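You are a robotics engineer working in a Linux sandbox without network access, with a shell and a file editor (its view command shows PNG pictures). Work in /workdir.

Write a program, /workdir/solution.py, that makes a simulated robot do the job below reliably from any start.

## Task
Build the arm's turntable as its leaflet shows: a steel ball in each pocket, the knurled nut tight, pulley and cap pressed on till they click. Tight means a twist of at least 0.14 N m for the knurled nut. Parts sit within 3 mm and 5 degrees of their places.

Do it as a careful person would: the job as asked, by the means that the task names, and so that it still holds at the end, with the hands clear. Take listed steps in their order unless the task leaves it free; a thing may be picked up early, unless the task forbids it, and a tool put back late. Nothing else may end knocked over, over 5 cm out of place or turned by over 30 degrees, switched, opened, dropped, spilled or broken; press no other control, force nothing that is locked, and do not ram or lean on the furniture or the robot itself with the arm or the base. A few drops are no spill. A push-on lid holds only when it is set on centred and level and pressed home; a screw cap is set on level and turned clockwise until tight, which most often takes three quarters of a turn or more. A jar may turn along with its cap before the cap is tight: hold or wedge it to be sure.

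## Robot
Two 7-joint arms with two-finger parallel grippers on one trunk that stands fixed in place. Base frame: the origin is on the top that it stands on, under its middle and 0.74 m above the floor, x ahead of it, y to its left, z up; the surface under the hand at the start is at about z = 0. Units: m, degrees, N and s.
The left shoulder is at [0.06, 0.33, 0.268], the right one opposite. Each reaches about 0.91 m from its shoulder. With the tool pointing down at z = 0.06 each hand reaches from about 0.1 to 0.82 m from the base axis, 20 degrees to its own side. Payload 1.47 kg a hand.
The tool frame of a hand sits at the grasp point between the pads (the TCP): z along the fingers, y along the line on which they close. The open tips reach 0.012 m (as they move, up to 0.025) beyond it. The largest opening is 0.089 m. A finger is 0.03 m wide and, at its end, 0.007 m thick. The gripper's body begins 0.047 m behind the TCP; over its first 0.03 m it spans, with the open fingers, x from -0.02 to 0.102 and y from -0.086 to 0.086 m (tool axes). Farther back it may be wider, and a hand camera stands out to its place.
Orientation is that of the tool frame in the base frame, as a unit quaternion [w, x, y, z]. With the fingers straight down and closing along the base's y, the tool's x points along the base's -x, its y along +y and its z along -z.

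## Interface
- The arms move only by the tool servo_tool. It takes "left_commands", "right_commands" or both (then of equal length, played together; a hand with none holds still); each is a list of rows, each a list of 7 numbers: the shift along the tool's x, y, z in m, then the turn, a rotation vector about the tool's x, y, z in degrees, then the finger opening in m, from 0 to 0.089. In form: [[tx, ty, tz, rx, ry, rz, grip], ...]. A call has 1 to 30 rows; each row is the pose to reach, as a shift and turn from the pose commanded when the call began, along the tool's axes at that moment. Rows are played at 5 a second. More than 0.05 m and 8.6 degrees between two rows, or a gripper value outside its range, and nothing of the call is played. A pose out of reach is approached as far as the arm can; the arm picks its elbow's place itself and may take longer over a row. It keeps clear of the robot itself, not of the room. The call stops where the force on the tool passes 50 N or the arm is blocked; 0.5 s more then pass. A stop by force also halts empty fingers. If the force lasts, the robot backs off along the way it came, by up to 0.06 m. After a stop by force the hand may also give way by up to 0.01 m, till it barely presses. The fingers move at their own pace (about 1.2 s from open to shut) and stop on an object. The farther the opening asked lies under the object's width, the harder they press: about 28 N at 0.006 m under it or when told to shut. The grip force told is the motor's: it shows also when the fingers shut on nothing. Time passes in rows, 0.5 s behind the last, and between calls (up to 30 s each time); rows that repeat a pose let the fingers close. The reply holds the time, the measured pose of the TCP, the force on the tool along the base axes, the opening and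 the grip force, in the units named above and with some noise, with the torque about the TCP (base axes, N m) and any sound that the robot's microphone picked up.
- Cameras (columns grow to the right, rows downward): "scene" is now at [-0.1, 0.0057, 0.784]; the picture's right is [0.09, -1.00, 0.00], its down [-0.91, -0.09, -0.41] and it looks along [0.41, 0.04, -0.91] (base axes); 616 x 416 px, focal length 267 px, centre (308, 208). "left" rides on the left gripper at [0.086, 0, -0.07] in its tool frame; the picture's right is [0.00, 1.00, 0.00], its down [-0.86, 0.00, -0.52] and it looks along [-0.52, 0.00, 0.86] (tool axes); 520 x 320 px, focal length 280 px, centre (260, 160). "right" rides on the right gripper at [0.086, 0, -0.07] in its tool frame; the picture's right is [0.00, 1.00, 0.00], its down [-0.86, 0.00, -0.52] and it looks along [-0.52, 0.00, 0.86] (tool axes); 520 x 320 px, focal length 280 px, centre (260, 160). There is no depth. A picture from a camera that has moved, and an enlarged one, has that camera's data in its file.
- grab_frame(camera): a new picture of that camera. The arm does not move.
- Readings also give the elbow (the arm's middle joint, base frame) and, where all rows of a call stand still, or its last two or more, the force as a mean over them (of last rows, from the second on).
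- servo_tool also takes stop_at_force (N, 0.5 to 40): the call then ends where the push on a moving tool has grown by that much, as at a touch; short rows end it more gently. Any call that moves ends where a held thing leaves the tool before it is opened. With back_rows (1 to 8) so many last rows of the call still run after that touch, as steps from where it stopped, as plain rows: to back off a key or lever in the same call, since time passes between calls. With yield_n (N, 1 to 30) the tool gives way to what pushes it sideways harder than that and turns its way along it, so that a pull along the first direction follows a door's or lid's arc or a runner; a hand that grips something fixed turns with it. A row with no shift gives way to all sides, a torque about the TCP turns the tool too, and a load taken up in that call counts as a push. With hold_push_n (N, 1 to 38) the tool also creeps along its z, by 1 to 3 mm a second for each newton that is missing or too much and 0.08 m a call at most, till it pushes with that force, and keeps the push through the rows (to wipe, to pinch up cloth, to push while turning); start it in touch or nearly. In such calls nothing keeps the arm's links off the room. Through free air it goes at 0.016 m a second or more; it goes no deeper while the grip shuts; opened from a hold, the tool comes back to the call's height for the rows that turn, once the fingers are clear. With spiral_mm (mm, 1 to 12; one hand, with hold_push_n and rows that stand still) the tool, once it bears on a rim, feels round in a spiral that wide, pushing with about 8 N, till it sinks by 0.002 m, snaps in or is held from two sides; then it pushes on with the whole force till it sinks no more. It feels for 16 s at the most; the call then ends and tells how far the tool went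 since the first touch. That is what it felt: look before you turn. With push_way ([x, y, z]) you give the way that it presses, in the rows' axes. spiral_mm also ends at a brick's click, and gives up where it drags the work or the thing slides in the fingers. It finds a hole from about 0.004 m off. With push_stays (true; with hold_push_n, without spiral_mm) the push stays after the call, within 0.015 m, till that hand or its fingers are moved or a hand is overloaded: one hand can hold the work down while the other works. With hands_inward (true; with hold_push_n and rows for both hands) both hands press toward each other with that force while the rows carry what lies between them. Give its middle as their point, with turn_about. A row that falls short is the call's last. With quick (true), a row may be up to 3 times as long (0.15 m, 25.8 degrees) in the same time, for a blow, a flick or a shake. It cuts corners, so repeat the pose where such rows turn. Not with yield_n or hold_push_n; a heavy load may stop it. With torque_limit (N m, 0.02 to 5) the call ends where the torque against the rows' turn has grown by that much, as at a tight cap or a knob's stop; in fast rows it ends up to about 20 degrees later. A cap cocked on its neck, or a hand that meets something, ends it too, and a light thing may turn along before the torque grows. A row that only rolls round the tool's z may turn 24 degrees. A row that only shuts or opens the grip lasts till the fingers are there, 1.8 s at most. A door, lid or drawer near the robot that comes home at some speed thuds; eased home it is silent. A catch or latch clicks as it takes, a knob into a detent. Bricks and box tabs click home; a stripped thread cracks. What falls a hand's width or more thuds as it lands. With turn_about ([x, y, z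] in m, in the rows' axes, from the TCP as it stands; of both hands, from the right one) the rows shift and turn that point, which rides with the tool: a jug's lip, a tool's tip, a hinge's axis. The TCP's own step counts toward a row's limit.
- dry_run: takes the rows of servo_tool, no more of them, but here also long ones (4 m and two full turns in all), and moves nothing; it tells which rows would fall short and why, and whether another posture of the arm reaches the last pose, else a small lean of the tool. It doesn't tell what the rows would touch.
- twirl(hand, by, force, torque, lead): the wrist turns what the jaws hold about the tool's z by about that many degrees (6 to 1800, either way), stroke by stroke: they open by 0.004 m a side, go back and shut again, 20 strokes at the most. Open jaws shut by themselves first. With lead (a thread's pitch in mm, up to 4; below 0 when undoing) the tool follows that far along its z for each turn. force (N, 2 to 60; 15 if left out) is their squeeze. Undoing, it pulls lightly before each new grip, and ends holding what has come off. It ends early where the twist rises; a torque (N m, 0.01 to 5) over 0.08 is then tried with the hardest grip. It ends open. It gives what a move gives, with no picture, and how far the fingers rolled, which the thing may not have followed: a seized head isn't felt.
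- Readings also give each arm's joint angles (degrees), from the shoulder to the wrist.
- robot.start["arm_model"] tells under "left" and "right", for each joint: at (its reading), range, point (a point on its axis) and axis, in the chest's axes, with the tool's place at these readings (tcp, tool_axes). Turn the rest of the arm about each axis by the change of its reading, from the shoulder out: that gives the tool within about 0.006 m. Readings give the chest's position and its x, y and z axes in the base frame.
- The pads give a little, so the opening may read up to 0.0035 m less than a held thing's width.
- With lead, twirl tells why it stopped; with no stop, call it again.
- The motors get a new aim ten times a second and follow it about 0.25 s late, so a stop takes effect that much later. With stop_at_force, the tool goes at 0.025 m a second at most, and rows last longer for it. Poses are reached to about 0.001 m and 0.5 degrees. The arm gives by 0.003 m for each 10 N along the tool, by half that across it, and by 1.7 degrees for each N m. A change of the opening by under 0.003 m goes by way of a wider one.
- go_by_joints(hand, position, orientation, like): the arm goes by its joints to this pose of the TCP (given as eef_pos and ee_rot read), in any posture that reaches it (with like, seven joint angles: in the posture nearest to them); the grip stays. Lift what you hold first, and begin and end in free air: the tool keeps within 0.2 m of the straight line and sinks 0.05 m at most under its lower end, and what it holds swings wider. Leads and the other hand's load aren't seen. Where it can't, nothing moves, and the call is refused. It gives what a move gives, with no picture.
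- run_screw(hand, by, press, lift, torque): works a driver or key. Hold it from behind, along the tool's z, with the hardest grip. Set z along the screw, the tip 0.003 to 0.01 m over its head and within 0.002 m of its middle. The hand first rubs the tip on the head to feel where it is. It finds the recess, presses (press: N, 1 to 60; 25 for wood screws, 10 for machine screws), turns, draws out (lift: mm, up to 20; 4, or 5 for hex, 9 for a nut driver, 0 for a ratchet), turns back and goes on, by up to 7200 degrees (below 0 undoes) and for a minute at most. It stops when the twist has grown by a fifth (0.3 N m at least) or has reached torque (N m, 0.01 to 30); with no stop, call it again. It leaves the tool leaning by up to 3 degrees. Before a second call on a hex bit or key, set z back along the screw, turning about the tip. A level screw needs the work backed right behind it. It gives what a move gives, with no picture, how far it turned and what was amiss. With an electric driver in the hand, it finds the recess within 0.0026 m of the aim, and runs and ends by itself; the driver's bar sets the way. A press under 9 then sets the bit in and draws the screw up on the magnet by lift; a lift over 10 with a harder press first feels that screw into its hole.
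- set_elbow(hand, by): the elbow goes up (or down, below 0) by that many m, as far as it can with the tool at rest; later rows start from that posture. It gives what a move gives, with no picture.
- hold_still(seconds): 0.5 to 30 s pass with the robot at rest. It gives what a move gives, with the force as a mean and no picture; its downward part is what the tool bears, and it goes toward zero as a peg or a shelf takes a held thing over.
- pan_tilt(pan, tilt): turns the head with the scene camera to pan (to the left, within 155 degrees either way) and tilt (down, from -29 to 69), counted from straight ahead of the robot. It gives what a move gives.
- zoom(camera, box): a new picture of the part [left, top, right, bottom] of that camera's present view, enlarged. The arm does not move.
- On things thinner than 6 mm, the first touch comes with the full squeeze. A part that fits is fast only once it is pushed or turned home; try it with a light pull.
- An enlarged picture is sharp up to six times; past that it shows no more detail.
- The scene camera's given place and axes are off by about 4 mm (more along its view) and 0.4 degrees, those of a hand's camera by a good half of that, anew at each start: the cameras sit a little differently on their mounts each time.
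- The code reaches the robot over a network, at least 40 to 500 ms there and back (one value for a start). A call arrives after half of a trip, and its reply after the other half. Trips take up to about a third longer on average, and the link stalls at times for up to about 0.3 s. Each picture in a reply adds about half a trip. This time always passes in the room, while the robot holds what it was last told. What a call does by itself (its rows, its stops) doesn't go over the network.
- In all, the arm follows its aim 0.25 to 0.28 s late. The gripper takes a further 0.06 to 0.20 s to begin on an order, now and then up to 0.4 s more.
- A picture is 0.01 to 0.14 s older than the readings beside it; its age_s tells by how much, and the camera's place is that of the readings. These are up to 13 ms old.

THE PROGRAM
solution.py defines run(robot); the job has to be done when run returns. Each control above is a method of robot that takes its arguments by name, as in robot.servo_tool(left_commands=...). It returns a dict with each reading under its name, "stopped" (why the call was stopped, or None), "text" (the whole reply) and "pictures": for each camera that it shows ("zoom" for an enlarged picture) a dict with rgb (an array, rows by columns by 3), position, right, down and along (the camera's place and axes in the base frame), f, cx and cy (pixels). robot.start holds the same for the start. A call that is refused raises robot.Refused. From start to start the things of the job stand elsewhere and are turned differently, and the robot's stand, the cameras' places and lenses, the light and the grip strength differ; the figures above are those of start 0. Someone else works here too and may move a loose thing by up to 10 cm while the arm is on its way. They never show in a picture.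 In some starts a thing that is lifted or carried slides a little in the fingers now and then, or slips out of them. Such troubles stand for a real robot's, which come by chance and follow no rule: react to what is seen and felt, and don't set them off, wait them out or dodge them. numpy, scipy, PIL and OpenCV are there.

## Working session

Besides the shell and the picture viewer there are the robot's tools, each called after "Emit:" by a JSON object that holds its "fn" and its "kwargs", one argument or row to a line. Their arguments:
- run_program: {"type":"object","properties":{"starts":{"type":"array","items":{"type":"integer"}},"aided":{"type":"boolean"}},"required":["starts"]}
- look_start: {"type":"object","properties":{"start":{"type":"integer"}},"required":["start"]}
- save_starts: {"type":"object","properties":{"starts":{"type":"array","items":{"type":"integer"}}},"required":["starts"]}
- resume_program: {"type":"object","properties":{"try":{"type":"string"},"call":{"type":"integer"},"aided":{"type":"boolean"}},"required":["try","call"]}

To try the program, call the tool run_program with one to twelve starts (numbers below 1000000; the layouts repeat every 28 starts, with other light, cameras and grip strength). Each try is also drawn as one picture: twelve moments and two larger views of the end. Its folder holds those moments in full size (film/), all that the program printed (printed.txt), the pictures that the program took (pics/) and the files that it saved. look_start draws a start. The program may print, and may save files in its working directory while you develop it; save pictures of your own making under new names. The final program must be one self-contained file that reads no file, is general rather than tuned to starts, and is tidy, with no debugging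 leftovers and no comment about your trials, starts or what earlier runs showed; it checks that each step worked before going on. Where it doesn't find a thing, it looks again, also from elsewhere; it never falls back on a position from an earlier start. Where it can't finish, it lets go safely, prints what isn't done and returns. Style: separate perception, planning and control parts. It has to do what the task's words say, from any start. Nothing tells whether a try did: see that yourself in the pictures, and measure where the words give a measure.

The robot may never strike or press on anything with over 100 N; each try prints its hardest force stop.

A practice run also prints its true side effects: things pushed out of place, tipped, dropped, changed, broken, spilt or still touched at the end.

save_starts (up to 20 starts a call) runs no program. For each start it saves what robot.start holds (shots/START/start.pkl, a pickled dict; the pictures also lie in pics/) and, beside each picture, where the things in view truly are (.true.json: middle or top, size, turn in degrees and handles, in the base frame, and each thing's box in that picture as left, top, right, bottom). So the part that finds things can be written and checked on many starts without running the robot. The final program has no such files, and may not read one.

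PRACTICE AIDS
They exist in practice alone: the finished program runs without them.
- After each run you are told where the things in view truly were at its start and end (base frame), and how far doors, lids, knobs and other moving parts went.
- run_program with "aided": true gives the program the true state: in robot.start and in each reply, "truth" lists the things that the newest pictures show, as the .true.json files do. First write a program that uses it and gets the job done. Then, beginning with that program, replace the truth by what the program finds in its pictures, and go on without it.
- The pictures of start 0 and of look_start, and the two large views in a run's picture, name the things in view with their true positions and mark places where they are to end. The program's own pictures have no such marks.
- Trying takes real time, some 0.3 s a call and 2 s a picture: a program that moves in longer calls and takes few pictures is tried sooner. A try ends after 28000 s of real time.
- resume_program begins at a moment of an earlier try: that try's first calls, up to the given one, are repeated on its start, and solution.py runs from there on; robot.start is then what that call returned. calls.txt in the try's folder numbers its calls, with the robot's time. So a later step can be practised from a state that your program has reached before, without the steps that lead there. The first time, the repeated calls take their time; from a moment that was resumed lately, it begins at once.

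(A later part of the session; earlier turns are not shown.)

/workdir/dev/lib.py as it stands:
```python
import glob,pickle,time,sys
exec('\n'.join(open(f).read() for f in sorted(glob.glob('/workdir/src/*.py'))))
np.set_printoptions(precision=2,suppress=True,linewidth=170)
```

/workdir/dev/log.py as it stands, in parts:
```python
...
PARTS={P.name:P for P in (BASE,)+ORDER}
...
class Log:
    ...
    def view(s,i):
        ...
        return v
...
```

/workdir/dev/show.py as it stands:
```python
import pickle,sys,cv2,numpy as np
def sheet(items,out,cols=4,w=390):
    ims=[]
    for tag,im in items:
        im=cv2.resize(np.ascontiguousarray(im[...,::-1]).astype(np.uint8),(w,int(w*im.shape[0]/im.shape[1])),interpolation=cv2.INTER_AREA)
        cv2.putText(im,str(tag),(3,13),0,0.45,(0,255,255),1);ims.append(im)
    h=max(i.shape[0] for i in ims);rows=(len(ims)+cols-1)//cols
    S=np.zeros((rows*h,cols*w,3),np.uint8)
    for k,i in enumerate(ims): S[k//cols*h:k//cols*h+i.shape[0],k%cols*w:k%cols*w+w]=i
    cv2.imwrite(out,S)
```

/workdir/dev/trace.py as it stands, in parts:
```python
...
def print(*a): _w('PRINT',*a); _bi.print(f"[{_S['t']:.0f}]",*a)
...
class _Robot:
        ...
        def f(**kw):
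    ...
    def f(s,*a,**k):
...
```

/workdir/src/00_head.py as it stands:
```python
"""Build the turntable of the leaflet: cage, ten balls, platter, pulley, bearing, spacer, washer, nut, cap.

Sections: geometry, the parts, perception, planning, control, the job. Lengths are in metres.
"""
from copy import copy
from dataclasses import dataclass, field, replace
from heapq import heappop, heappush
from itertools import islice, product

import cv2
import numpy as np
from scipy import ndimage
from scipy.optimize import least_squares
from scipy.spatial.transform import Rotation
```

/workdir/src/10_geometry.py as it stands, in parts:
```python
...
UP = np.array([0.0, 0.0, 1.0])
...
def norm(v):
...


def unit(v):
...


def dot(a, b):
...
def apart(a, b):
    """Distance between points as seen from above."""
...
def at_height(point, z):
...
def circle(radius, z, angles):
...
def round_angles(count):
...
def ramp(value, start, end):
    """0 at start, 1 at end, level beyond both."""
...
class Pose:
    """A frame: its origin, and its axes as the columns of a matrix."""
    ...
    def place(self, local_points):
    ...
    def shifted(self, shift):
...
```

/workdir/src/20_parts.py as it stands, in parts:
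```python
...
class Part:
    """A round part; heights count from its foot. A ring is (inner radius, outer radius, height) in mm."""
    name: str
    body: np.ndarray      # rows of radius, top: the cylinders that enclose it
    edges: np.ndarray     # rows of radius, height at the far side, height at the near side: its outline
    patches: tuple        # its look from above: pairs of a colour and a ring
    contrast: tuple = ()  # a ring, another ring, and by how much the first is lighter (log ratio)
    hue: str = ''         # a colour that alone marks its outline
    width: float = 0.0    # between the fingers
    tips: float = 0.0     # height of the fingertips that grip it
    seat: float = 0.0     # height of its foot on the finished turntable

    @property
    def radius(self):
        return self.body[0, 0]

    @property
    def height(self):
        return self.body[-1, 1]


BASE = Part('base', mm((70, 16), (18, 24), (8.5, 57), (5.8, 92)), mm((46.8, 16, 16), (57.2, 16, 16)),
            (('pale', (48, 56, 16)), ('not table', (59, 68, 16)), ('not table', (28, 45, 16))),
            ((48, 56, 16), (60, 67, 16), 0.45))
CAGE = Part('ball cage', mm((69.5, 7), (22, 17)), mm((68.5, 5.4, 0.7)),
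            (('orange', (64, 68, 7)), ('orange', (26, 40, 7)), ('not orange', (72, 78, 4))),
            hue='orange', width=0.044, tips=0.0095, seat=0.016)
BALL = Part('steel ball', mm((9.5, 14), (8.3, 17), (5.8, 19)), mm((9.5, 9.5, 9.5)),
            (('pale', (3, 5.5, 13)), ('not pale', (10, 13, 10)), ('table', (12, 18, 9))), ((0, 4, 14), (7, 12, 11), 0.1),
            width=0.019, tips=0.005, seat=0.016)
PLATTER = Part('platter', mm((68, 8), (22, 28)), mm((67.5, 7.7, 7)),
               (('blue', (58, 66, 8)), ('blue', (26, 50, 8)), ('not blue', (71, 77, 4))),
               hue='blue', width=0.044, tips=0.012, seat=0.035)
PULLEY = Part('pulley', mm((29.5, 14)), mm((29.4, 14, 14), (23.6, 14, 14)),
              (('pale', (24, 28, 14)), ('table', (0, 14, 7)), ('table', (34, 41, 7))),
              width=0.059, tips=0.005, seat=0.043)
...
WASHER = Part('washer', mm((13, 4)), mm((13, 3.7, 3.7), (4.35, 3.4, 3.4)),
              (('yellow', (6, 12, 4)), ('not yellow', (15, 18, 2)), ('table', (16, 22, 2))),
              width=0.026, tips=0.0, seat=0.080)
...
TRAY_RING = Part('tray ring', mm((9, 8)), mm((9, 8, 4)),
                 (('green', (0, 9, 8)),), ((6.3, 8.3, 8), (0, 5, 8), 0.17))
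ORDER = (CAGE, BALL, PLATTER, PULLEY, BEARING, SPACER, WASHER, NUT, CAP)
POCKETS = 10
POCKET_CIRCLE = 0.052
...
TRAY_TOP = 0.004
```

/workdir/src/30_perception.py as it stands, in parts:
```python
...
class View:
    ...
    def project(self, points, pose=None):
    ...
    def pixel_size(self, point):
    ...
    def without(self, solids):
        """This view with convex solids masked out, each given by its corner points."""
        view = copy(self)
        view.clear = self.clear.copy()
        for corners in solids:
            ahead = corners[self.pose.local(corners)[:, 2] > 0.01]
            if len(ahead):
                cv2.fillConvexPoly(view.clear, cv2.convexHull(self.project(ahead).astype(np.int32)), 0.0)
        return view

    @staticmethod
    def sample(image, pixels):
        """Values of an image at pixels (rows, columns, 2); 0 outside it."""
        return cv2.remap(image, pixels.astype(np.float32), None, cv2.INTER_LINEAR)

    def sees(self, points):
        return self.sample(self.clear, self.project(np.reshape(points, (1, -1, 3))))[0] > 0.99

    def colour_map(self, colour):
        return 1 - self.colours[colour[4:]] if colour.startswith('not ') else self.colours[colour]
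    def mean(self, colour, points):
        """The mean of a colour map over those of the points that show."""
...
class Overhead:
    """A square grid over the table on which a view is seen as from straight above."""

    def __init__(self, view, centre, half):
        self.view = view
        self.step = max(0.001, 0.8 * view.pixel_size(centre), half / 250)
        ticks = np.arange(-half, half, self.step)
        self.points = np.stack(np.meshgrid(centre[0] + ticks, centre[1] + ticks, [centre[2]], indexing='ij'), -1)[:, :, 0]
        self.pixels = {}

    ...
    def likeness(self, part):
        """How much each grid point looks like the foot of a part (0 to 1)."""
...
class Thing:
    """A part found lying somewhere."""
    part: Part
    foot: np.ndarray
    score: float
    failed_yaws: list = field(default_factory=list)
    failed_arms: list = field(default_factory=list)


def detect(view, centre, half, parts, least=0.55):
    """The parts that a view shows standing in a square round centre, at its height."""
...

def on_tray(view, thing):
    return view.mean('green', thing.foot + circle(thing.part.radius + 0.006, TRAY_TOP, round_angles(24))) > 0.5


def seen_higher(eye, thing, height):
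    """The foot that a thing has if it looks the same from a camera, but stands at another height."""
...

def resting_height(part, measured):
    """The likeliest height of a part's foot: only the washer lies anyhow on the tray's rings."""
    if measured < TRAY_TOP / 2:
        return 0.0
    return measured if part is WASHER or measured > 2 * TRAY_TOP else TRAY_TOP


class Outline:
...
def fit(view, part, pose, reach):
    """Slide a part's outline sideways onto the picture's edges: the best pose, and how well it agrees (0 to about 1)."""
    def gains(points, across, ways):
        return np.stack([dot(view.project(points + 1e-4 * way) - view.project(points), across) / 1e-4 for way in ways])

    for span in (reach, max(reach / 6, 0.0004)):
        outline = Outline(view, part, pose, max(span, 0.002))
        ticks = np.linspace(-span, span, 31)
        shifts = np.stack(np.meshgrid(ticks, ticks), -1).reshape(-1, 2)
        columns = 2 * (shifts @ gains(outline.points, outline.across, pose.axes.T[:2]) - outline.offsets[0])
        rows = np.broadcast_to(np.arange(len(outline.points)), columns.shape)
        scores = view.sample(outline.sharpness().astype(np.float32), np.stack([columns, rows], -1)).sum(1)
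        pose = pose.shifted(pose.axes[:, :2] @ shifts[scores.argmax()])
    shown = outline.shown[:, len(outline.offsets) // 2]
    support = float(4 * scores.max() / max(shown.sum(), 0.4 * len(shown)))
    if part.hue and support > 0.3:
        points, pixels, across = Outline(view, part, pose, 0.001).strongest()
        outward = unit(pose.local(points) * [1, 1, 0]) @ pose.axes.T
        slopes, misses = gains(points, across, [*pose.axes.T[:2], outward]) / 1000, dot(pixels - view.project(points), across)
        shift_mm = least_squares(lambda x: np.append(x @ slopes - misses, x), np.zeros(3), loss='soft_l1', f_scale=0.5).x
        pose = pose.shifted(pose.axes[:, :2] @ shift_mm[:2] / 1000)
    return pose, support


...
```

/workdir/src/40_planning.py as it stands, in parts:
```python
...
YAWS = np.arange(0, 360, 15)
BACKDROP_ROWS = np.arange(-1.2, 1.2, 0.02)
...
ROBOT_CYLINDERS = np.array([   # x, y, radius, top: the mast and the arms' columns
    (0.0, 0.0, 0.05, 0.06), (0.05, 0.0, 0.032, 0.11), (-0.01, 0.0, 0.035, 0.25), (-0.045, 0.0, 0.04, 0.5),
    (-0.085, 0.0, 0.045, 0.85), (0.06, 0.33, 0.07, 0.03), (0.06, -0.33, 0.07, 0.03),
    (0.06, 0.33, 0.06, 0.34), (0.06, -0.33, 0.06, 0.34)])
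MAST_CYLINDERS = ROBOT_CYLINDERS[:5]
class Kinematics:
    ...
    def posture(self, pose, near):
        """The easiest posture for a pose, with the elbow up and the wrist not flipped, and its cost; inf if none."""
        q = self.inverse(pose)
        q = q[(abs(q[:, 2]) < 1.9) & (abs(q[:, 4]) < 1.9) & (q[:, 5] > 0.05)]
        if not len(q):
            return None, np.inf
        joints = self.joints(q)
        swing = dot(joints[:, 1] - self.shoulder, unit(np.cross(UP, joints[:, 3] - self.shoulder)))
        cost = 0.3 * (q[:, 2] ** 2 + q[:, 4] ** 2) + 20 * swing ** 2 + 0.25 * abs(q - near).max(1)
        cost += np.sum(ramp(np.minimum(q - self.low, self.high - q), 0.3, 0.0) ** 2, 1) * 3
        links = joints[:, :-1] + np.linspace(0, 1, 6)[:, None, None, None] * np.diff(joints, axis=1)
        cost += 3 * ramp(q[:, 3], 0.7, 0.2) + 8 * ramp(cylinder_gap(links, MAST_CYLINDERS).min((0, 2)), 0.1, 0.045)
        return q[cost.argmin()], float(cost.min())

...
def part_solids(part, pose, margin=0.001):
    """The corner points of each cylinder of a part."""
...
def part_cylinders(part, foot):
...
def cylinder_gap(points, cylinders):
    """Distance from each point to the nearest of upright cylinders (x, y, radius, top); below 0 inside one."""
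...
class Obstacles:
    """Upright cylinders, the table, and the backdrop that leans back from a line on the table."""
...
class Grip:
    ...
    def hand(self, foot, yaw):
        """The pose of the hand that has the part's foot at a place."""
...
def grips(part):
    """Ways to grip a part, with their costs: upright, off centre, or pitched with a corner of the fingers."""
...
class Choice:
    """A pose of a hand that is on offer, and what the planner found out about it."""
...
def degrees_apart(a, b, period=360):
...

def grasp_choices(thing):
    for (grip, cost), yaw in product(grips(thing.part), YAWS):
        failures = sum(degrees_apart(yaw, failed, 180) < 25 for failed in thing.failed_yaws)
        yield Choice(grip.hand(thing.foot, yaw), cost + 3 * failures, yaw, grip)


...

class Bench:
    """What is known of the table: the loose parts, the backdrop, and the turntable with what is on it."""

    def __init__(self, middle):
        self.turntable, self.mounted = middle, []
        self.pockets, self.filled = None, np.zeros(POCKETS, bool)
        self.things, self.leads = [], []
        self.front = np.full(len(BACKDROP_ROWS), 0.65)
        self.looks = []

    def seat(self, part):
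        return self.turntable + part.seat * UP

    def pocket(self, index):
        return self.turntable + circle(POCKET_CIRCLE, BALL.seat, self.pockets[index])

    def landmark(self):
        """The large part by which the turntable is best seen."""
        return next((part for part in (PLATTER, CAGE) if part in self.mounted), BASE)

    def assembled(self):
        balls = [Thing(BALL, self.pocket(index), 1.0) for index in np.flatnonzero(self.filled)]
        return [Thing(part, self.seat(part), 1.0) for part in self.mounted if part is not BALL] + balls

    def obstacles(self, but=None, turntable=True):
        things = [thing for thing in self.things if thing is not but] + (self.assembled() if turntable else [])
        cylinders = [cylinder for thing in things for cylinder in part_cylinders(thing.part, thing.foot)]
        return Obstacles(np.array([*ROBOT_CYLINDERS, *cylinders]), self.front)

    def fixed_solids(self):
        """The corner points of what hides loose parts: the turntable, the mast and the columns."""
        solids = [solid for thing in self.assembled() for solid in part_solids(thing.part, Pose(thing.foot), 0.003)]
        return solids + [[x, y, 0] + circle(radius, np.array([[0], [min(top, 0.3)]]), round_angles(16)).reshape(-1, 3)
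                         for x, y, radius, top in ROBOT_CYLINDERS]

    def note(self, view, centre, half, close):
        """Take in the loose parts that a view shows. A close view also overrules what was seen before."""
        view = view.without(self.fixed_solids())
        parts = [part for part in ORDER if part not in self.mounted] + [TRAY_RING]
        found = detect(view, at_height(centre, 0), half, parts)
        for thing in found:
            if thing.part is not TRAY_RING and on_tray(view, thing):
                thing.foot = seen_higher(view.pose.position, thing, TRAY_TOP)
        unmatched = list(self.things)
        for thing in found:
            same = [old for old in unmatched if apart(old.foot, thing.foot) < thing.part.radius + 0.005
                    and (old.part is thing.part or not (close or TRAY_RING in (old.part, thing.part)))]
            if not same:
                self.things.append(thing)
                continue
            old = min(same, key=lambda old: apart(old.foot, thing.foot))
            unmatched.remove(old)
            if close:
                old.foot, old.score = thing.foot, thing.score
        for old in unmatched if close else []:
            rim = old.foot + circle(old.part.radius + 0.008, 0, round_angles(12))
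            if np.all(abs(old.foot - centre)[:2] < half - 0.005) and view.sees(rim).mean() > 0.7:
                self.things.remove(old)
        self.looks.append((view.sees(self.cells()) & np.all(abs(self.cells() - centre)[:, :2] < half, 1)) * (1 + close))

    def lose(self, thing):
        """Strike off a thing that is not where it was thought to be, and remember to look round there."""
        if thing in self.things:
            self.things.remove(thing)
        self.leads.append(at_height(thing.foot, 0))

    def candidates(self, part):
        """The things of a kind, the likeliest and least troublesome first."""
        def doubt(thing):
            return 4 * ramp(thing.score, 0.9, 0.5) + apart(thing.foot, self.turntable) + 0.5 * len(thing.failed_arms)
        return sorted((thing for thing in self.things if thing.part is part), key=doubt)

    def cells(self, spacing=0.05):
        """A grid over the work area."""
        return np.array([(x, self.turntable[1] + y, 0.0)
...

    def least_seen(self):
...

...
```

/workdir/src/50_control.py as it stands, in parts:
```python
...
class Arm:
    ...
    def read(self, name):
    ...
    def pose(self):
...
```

View /workdir/m.png

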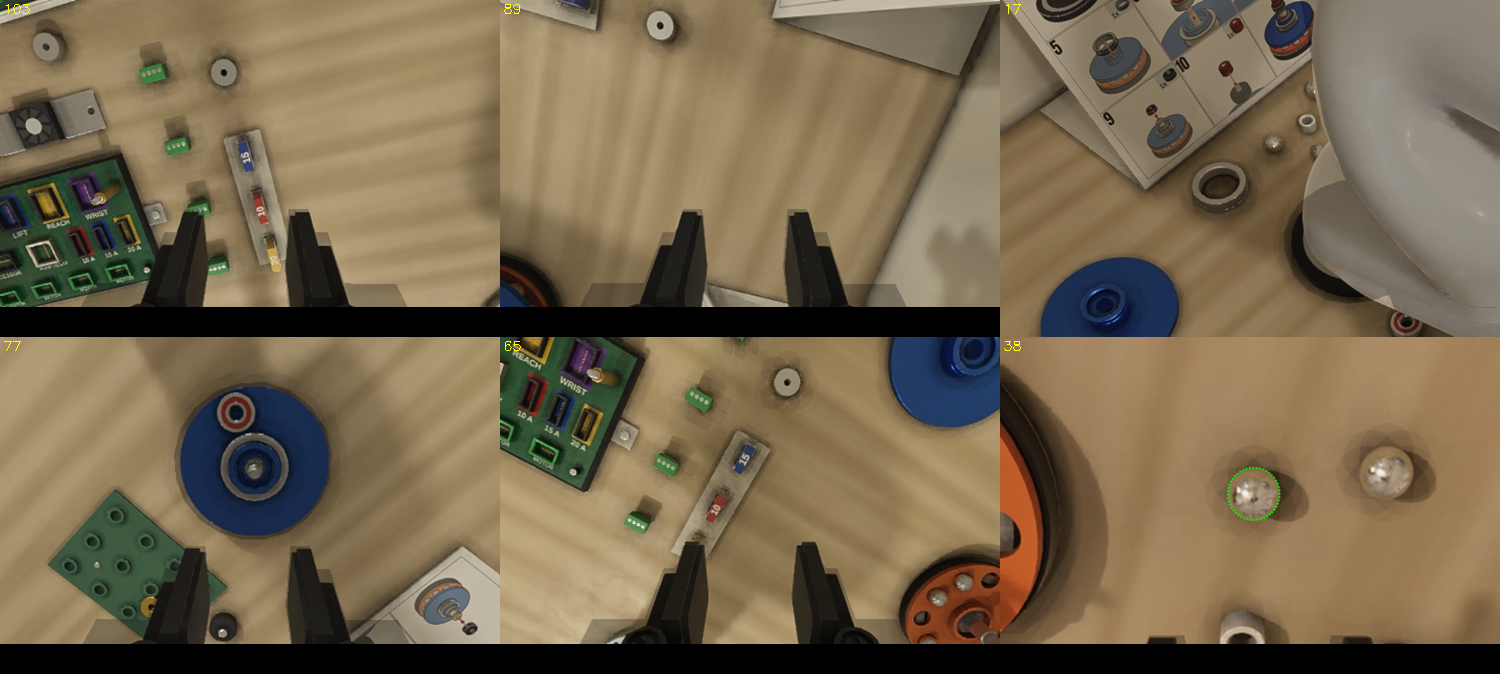

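```bash
cd /workdir; cat > dev/t_seat.py <<'EOF'
import sys,re; sys.path.insert(0,'dev')
from log import *
for run in sys.argv[1:]:
    L=Log(run); T=open(L.run+'/trace.txt').read().split('\n'); seq=[]
    for k,l in enumerate(T):
        if 'check_seated' in l: seq.append((l.split('] ')[1].split(' ',2)[2],int(re.search(r'pic (\d+)',T[k+1]).group(1))))
    for (name,i),nxt in zip(seq,seq[1:]+[(None,0)]):
        v=L.view(i); f=next(f for f in L.fits if f['pic']==i); base=at_height(f['guess'],0); out=f'{run} {i} {name[-7:]:8}'
        for P in (PARTS[name],PARTS.get(nxt[0])):
            if P is None: continue
            r=[]
            for dz in (0,0.003,0.01):
                seat=base+(P.seat+dz)*UP; pose,s=fit(v,P,Pose(seat),0.002)
                col,ring=P.patches[0]; c=v.mean(col,pose.place(circle(np.linspace(ring[0],ring[1],4)[:,None]/1000,ring[2]/1000,round_angles(24))))
                r.append(f'{s:.2f}/{c:.2f}/{1000*apart(pose.position,seat):.1f}')
            out+=' | '+' '.join(r)
        print(out)
EOF
python3 dev/t_seat.py 021 022_start3 022_start10
```

```text
021 25 ll cage  | 1.67/0.89/1.2 0.72/0.72/2.4 0.27/0.38/2.9 | 0.00/0.00/3.4 0.00/0.00/3.4 0.00/0.00/3.4
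021 62 platter  | 1.84/1.00/0.7 0.58/0.94/2.2 0.30/0.64/1.0 | 0.20/0.00/0.9 0.19/0.00/1.1 0.16/0.00/3.2
021 68 pulley   | 0.79/0.88/0.7 0.55/0.92/1.9 0.19/0.34/1.1 | 0.14/0.00/2.5 0.12/0.00/0.8 0.14/0.00/1.5
021 84 bearing  | 1.09/0.84/1.3 1.02/0.84/2.7 0.18/0.18/2.0 | 0.22/0.52/0.2 0.25/0.50/1.6 0.12/0.43/1.3
021 90 spacer   | 0.67/0.95/0.9 0.65/0.96/2.5 0.29/0.45/0.5 | 0.09/0.00/1.1 0.18/0.00/1.4 0.25/0.00/1.2
021 97 washer   | 0.72/0.92/0.5 0.58/0.92/2.3 0.16/0.65/2.7 | 0.15/0.00/1.7 0.14/0.01/0.5 0.05/0.00/2.8
021 103 led nut  | 1.21/0.98/0.8 0.54/0.88/2.6 0.23/0.47/1.9
022_start3 25 ll cage  | 1.68/0.87/0.9 0.62/0.67/1.4 0.37/0.26/3.2 | 0.00/0.00/3.4 0.00/0.00/3.4 0.00/0.00/3.4
022_start3 100 platter  | 1.69/1.00/1.1 0.50/0.88/2.2 0.31/0.65/4.8 | 0.10/0.00/3.0 0.14/0.00/2.7 0.15/0.00/2.4
022_start3 106 pulley   | 0.81/0.92/0.4 0.46/0.92/1.6 0.21/0.45/3.2 | 0.15/0.00/3.0 0.15/0.00/2.4 0.13/0.00/1.3
022_start3 112 bearing  | 1.04/0.84/0.0 0.98/0.85/1.5 0.15/0.27/0.8 | 0.19/0.43/0.7 0.18/0.45/0.6 0.21/0.55/1.9
022_start3 118 spacer   | 0.70/0.84/0.4 0.65/0.88/1.4 0.22/0.58/1.9 | 0.16/0.00/2.5 0.17/0.00/2.2 0.20/0.00/1.5
022_start3 124 washer   | 0.82/0.90/0.5 0.62/0.91/2.0 0.28/0.32/1.0 | 0.22/0.02/2.6 0.19/0.02/0.2 0.18/0.00/2.3
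022_start3 130 led nut  | 1.11/1.00/0.7 1.03/0.99/1.5 0.17/0.63/1.6 | 0.13/0.00/2.7 0.28/0.00/1.1 0.17/0.00/0.9
022_start3 136 der cap  | 1.30/0.95/1.0 1.28/0.93/1.4 0.21/0.32/0.8
022_start10 24 ll cage  | 1.68/0.83/0.9 0.84/0.62/2.2 0.07/0.24/0.5 | 0.00/0.00/3.4 0.00/0.00/3.4 0.00/0.00/3.4
022_start10 66 platter  | 1.85/1.00/0.5 0.68/0.97/2.0 0.32/0.69/4.6 | 0.22/0.00/2.2 0.17/0.00/2.0 0.09/0.00/2.0
022_start10 72 pulley   | 0.73/0.88/0.8 0.47/0.93/1.7 0.19/0.35/1.9
```

```bash
cd /workdir; cp -r src /tmp/src_022; python3 - <<'EOF'
import re
def sub(path,a,b,n=1):
    s=open(path).read(); assert s.count(a)>=1,(path,a); assert n!=1 or s.count(a)==1,(path,a,s.count(a)); open(path,'w').write(s.replace(a,b))
H,G,P,V,N,C,J=['src/'+f for f in ('00_head.py','10_geometry.py','20_parts.py','30_perception.py','40_planning.py','50_control.py','60_job.py')]
sub(H,'from itertools import islice, product','from functools import partial\nfrom heapq import heappop, heappush\nfrom itertools import product')
sub(H,'from heapq import heappop, heappush\nfrom functools','from functools')
# parts
sub(P,"    width: float = 0.0    # between","    crisp: float = 0.45   # how well its outline fits at least, where it really is\n    width: float = 0.0    # between")
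sub(P,"""            (('pale', (3, 5.5, 13)), ('not pale', (10, 13, 10)), ('table', (12, 18, 9))), ((0, 4, 14), (7, 12, 11), 0.1),
            width=0.019,""","""            (('pale', (3, 5.5, 13)), ('not pale', (10, 13, 10)), ('table', (12, 18, 9))),
            ((0, 4, 14), (7, 12, 11), 0.1), crisp=0.27, width=0.019,""")
# perception
sub(V,'''    @staticmethod
    def sample(image, pixels):''','''    def against_anything(self, part):
        """This view with all that lacks a part's main colour counted as the table."""
        view = copy(self)
        view.colours = {**self.colours, 'table': 1 - self.colours[part.patches[0][0]]}
        return view

    @staticmethod
    def sample(image, pixels):''')
sub(V,'''    def __init__(self, view, centre, half):
        self.view = view
        self.step = max(0.001, 0.8 * view.pixel_size(centre), half / 250)
''','''    def __init__(self, view, centre, half, step=None):
        self.view = view
        self.step = step or max(0.001, 0.8 * view.pixel_size(centre), half / 250)
''')
sub(V,'''    """A part found lying somewhere."""
    part: Part
    foot: np.ndarray
    score: float
    failed_yaws: list = field(default_factory=list)
    failed_arms: list = field(default_factory=list)
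''','''    """A part found lying somewhere, and what has been tried on it."""
    part: Part
    foot: np.ndarray
    score: float = 1.0
    stray: bool = False   # it has fallen on to the turntable
    poor_fits: int = 0
    tried_yaws: list = field(default_factory=list)
    tried_arms: list = field(default_factory=list)

    @property
    def belief(self):
        return self.score - 0.08 * self.poor_fits
''')
sub(V,'''def on_tray(view, thing):''','''def detect_at_any_height(views, centre, part, allowed):
    """The part where several views agree on it, on or against the turntable; allowed tells which feet may be."""
    views, step = [view.against_anything(part) for view in views], max(0.001, part.radius / 30)
    feet, scores = [], []
    for height in np.arange(-0.004, 0.11, 0.004):
        overheads = [Overhead(view, at_height(centre, height), 0.085 + 2 * part.radius, step) for view in views]
        feet.append(overheads[0].points)
        scores.append(np.mean([overhead.likeness(part) for overhead in overheads], 0))
    feet = np.array(feet)
    scores = np.array(scores) * allowed(feet)
    best = scores.max()
    if best < 0.45:
        return None
    weights = np.maximum(scores - 0.75 * best, 0) * (norm(feet - feet.reshape(-1, 3)[scores.argmax()]) < 0.016)
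    return Thing(part, np.average(feet.reshape(-1, 3), 0, weights.ravel()), stray=True)


def on_tray(view, thing):''')
sub(V,'''def resting_height(part, measured):
    """The likeliest height of a part's foot: only the washer lies anyhow on the tray's rings."""
    if measured < TRAY_TOP / 2:
        return 0.0
    return measured if part is WASHER or measured > 2 * TRAY_TOP else TRAY_TOP
''','''def resting_height(part, measured, floor):
    """The likeliest height of a part's foot: the floor under it, unless it is plainly propped up."""
    doubt = 0.008 if part is BALL else 0.0 if part is WASHER and floor else 0.003
    return measured if measured > floor + doubt else floor
''')
sub(V,'''        slopes, misses = gains(points, across, [*pose.axes.T[:2], outward]) / 1000, dot(pixels - view.project(points), across)
        shift_mm = least_squares(lambda x: np.append(x @ slopes - misses, x), np.zeros(3), loss='soft_l1', f_scale=0.5).x
        pose = pose.shifted(pose.axes[:, :2] @ shift_mm[:2] / 1000)
    return pose, support
''','''        slopes = gains(points, across, [*pose.axes.T[:2], outward]) / 1000
        misses = dot(pixels - view.project(points), across)
        solved = least_squares(lambda x: np.append(x @ slopes - misses, x), np.zeros(3), loss='soft_l1', f_scale=0.5)
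        pose = pose.shifted(pose.axes[:, :2] @ solved.x[:2] / 1000)
    return pose, support


def fit_at_any_distance(view, part, pose):
    """As fit, for a camera whose place is known only roughly."""
    sight = unit(pose.position - view.pose.position)
    fits = [fit(view, part, pose.shifted(depth * sight), 0.014) for depth in np.linspace(-0.015, 0.015, 11)]
    return max(fits, key=lambda result: result[1])


def height_on_spindle(views, part, centre):
    """The height at which a part shows on the spindle, or None."""
    heights = np.arange(part.seat, max(BASE.height, part.seat + 0.008) + 0.001, 0.002)
    supports = [np.mean([fit(view, part, Pose(at_height(centre, height)), 0.001)[1] for view in views])
                for height in heights]
    return heights[np.argmax(supports)] if max(supports) > (1.2 if part.hue else part.crisp) else None
''')
# planning
sub(N,'''        cost += 3 * ramp(q[:, 3], 0.7, 0.2) + 8 * ramp(cylinder_gap(links, MAST_CYLINDERS).min((0, 2)), 0.1, 0.045)
''','''        cost += 3 * ramp(q[:, 3], 0.7, 0.2) + 10 * ramp(cylinder_gap(links, MAST_CYLINDERS).min((0, 2)), 0.12, 0.05)
        body = pose.place([0.05, 0.0, -0.06])
        cost += 5 * ramp(apart(body, self.shoulder * [1, -1, 1]), 0.24, 0.12)
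''')
sub(N,'''def grasp_choices(thing):
    for (grip, cost), yaw in product(grips(thing.part), YAWS):
        failures = sum(degrees_apart(yaw, failed, 180) < 25 for failed in thing.failed_yaws)
        yield Choice(grip.hand(thing.foot, yaw), cost + 3 * failures, yaw, grip)
''','''def grasp_choices(thing):
    for (grip, cost), yaw in product(grips(thing.part), YAWS):
        tries = sum(degrees_apart(yaw, tried, 180) < 25 for tried in thing.tried_yaws)
        yield Choice(grip.hand(thing.foot, yaw), cost + 2 * tries, yaw, grip)
''')
s=open(N).read(); s=s[:s.index('class Bench:')]+'''class Bench:
    """What is known of the table: the loose parts, the backdrop, and the turntable with what is on it."""

    def __init__(self, middle):
        self.turntable, self.mounted = middle, []
        self.pockets, self.filled = None, np.zeros(POCKETS, bool)
        self.things, self.lost, self.taken = [], [], []
        self.front = np.full(len(BACKDROP_ROWS), 0.65)
        self.looks = []

    def seat(self, part):
        return self.turntable + part.seat * UP

    def pocket(self, index):
        return self.turntable + circle(POCKET_CIRCLE, BALL.seat, self.pockets[index])

    def landmark(self):
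        """The large part by which the turntable is best seen."""
        return next((part for part in (PLATTER, CAGE) if part in self.mounted), BASE)

    def assembled(self):
        balls = [Thing(BALL, self.pocket(index)) for index in np.flatnonzero(self.filled)]
        return [Thing(part, self.seat(part)) for part in self.mounted if part is not BALL] + balls

    def top(self):
        return max(thing.foot[2] + thing.part.height for thing in self.assembled())

    def ledge(self, thing):
        """The height of the surface of the turntable that a stray part seems to lie on; else its own height."""
        tops = [0.0] + [top for other in self.assembled() for x, y, radius, top in part_cylinders(other.part, other.foot)
                        if other.part is not BALL and apart(thing.foot, (x, y)) < radius + thing.part.radius]
        nearest = min(tops, key=lambda top: abs(top - thing.foot[2]))
        return nearest if abs(nearest - thing.foot[2]) < 0.004 else thing.foot[2]

    def can_stray_to(self, part, feet):
        """Which places a part can have fallen to, neither in a pocket nor inside what is built."""
        built = np.array([cylinder for thing in self.assembled() for cylinder in part_cylinders(thing.part, thing.foot)])
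        if part is BALL:
            pockets = self.pocket(np.arange(POCKETS))
            built = np.vstack([built, np.column_stack([pockets[:, :2], np.tile([0.009, 0.036], (POCKETS, 1))])])
        hollow = part in (CAGE, PLATTER, PULLEY)
        return cylinder_gap(feet + part.height / 2 * UP, built[built[:, 2] > 0.06] if hollow else built) > 0

    def obstacles(self, but=None, turntable=True):
        things = [thing for thing in self.things if thing is not but] + (self.assembled() if turntable else [])
        cylinders = [cylinder for thing in things for cylinder in part_cylinders(thing.part, thing.foot)]
        return Obstacles(np.array([*ROBOT_CYLINDERS, *cylinders]), self.front)

    def fixed_solids(self):
        """The corner points of what hides loose parts: the turntable, the mast and the columns."""
        solids = [solid for thing in self.assembled() for solid in part_solids(thing.part, Pose(thing.foot), 0.003)]
        return solids + [[x, y, 0] + circle(radius, np.array([[0], [min(top, 0.3)]]), round_angles(16)).reshape(-1, 3)
                         for x, y, radius, top in ROBOT_CYLINDERS]

    def note(self, view, centre, half, close):
        """Take in the loose parts that a view shows. A close view also overrules what was seen before."""
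        view = view.without(self.fixed_solids())
        found = detect(view, at_height(centre, 0), half, [part for part in ORDER if part not in self.mounted] + [TRAY_RING])
        earlier = [old for old in self.things if not old.stray]
        in_plain_sight = [old for old in earlier if close and np.all(abs(old.foot - centre)[:2] < half - 0.005)
                          and view.sees(old.foot + circle(old.part.radius + 0.008, 0, round_angles(12))).mean() > 0.7]
        for thing in found:
            if thing.part is not TRAY_RING and on_tray(view, thing):
                thing.foot = seen_higher(view.pose.position, thing, TRAY_TOP)
            there = [old for old in earlier if apart(old.foot, thing.foot) < thing.part.radius + 0.005
                     and (old.part is TRAY_RING) == (thing.part is TRAY_RING)]
            same = min((old for old in there if old.part is thing.part), default=None,
                       key=lambda old: apart(old.foot, thing.foot))
            if same:
                earlier.remove(same)
                if same in in_plain_sight or thing.score > same.score:
                    same.foot, same.score = thing.foot, thing.score
            elif all(old in in_plain_sight or old.score < thing.score for old in there):
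                self.things.append(thing)
        self.things = [thing for thing in self.things if thing not in earlier or thing not in in_plain_sight]
        self.looks.append((view.sees(self.cells()) & np.all(abs(self.cells() - centre)[:, :2] < half, 1)) * (1 + close))

    def candidates(self, part, least):
        """The things that are believed to be of a kind, the least troublesome first."""
        def trouble(thing):
            return 4 * ramp(thing.belief, 0.9, 0.5) + apart(thing.foot, self.turntable) + 0.5 * len(thing.tried_arms)
        return sorted((thing for thing in self.things if thing.part is part and thing.belief >= least), key=trouble)

    def cells(self, spacing=0.05):
        """A grid over the work area."""
        return np.array([(x, self.turntable[1] + y, 0.0)
                         for x, y in product(np.arange(0.05, 0.61, spacing), np.arange(-0.45, 0.46, spacing))])

    def least_seen(self):
        """The middle of the patch of the work area that has been looked at least."""
        cells = self.cells()
        unseen = 0.3 ** sum(self.looks, np.zeros(len(cells))) * (cylinder_gap(cells, ROBOT_CYLINDERS) > 0.01)
        unseen *= (apart(cells, self.turntable) > 0.08) * (cells[:, 0] < np.interp(cells[:, 1], BACKDROP_ROWS, self.front))
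        unseen *= ramp(apart(cells, self.turntable), 0.7, 0.3)
        return cells[np.argmax((apart(cells[:, None], cells) < 0.13) @ unseen)]

    def free_spots(self, view, part):
        """The places with room for a part and the fingers: where a view shows bare table, or a part was taken from."""
        cylinders = self.obstacles().cylinders
        patch = circle((part.radius + 0.012) * np.array([[0.3], [0.65], [1]]), 0, round_angles(20)).reshape(-1, 3)
        bare = [spot for spot in self.cells(0.025) if cylinder_gap(spot, cylinders) > part.radius + 0.025
                and view.sees(spot + patch).all() and view.mean('wood', spot + patch) > 0.93]
        vacated = [thing.foot for thing in self.taken if thing.foot[2] == 0 and thing.part.radius >= part.radius
                   and cylinder_gap(thing.foot, cylinders) > part.radius]
        return bare, vacated
'''
open(N,'w').write(s)
EOF
```

```text
(no output)
```

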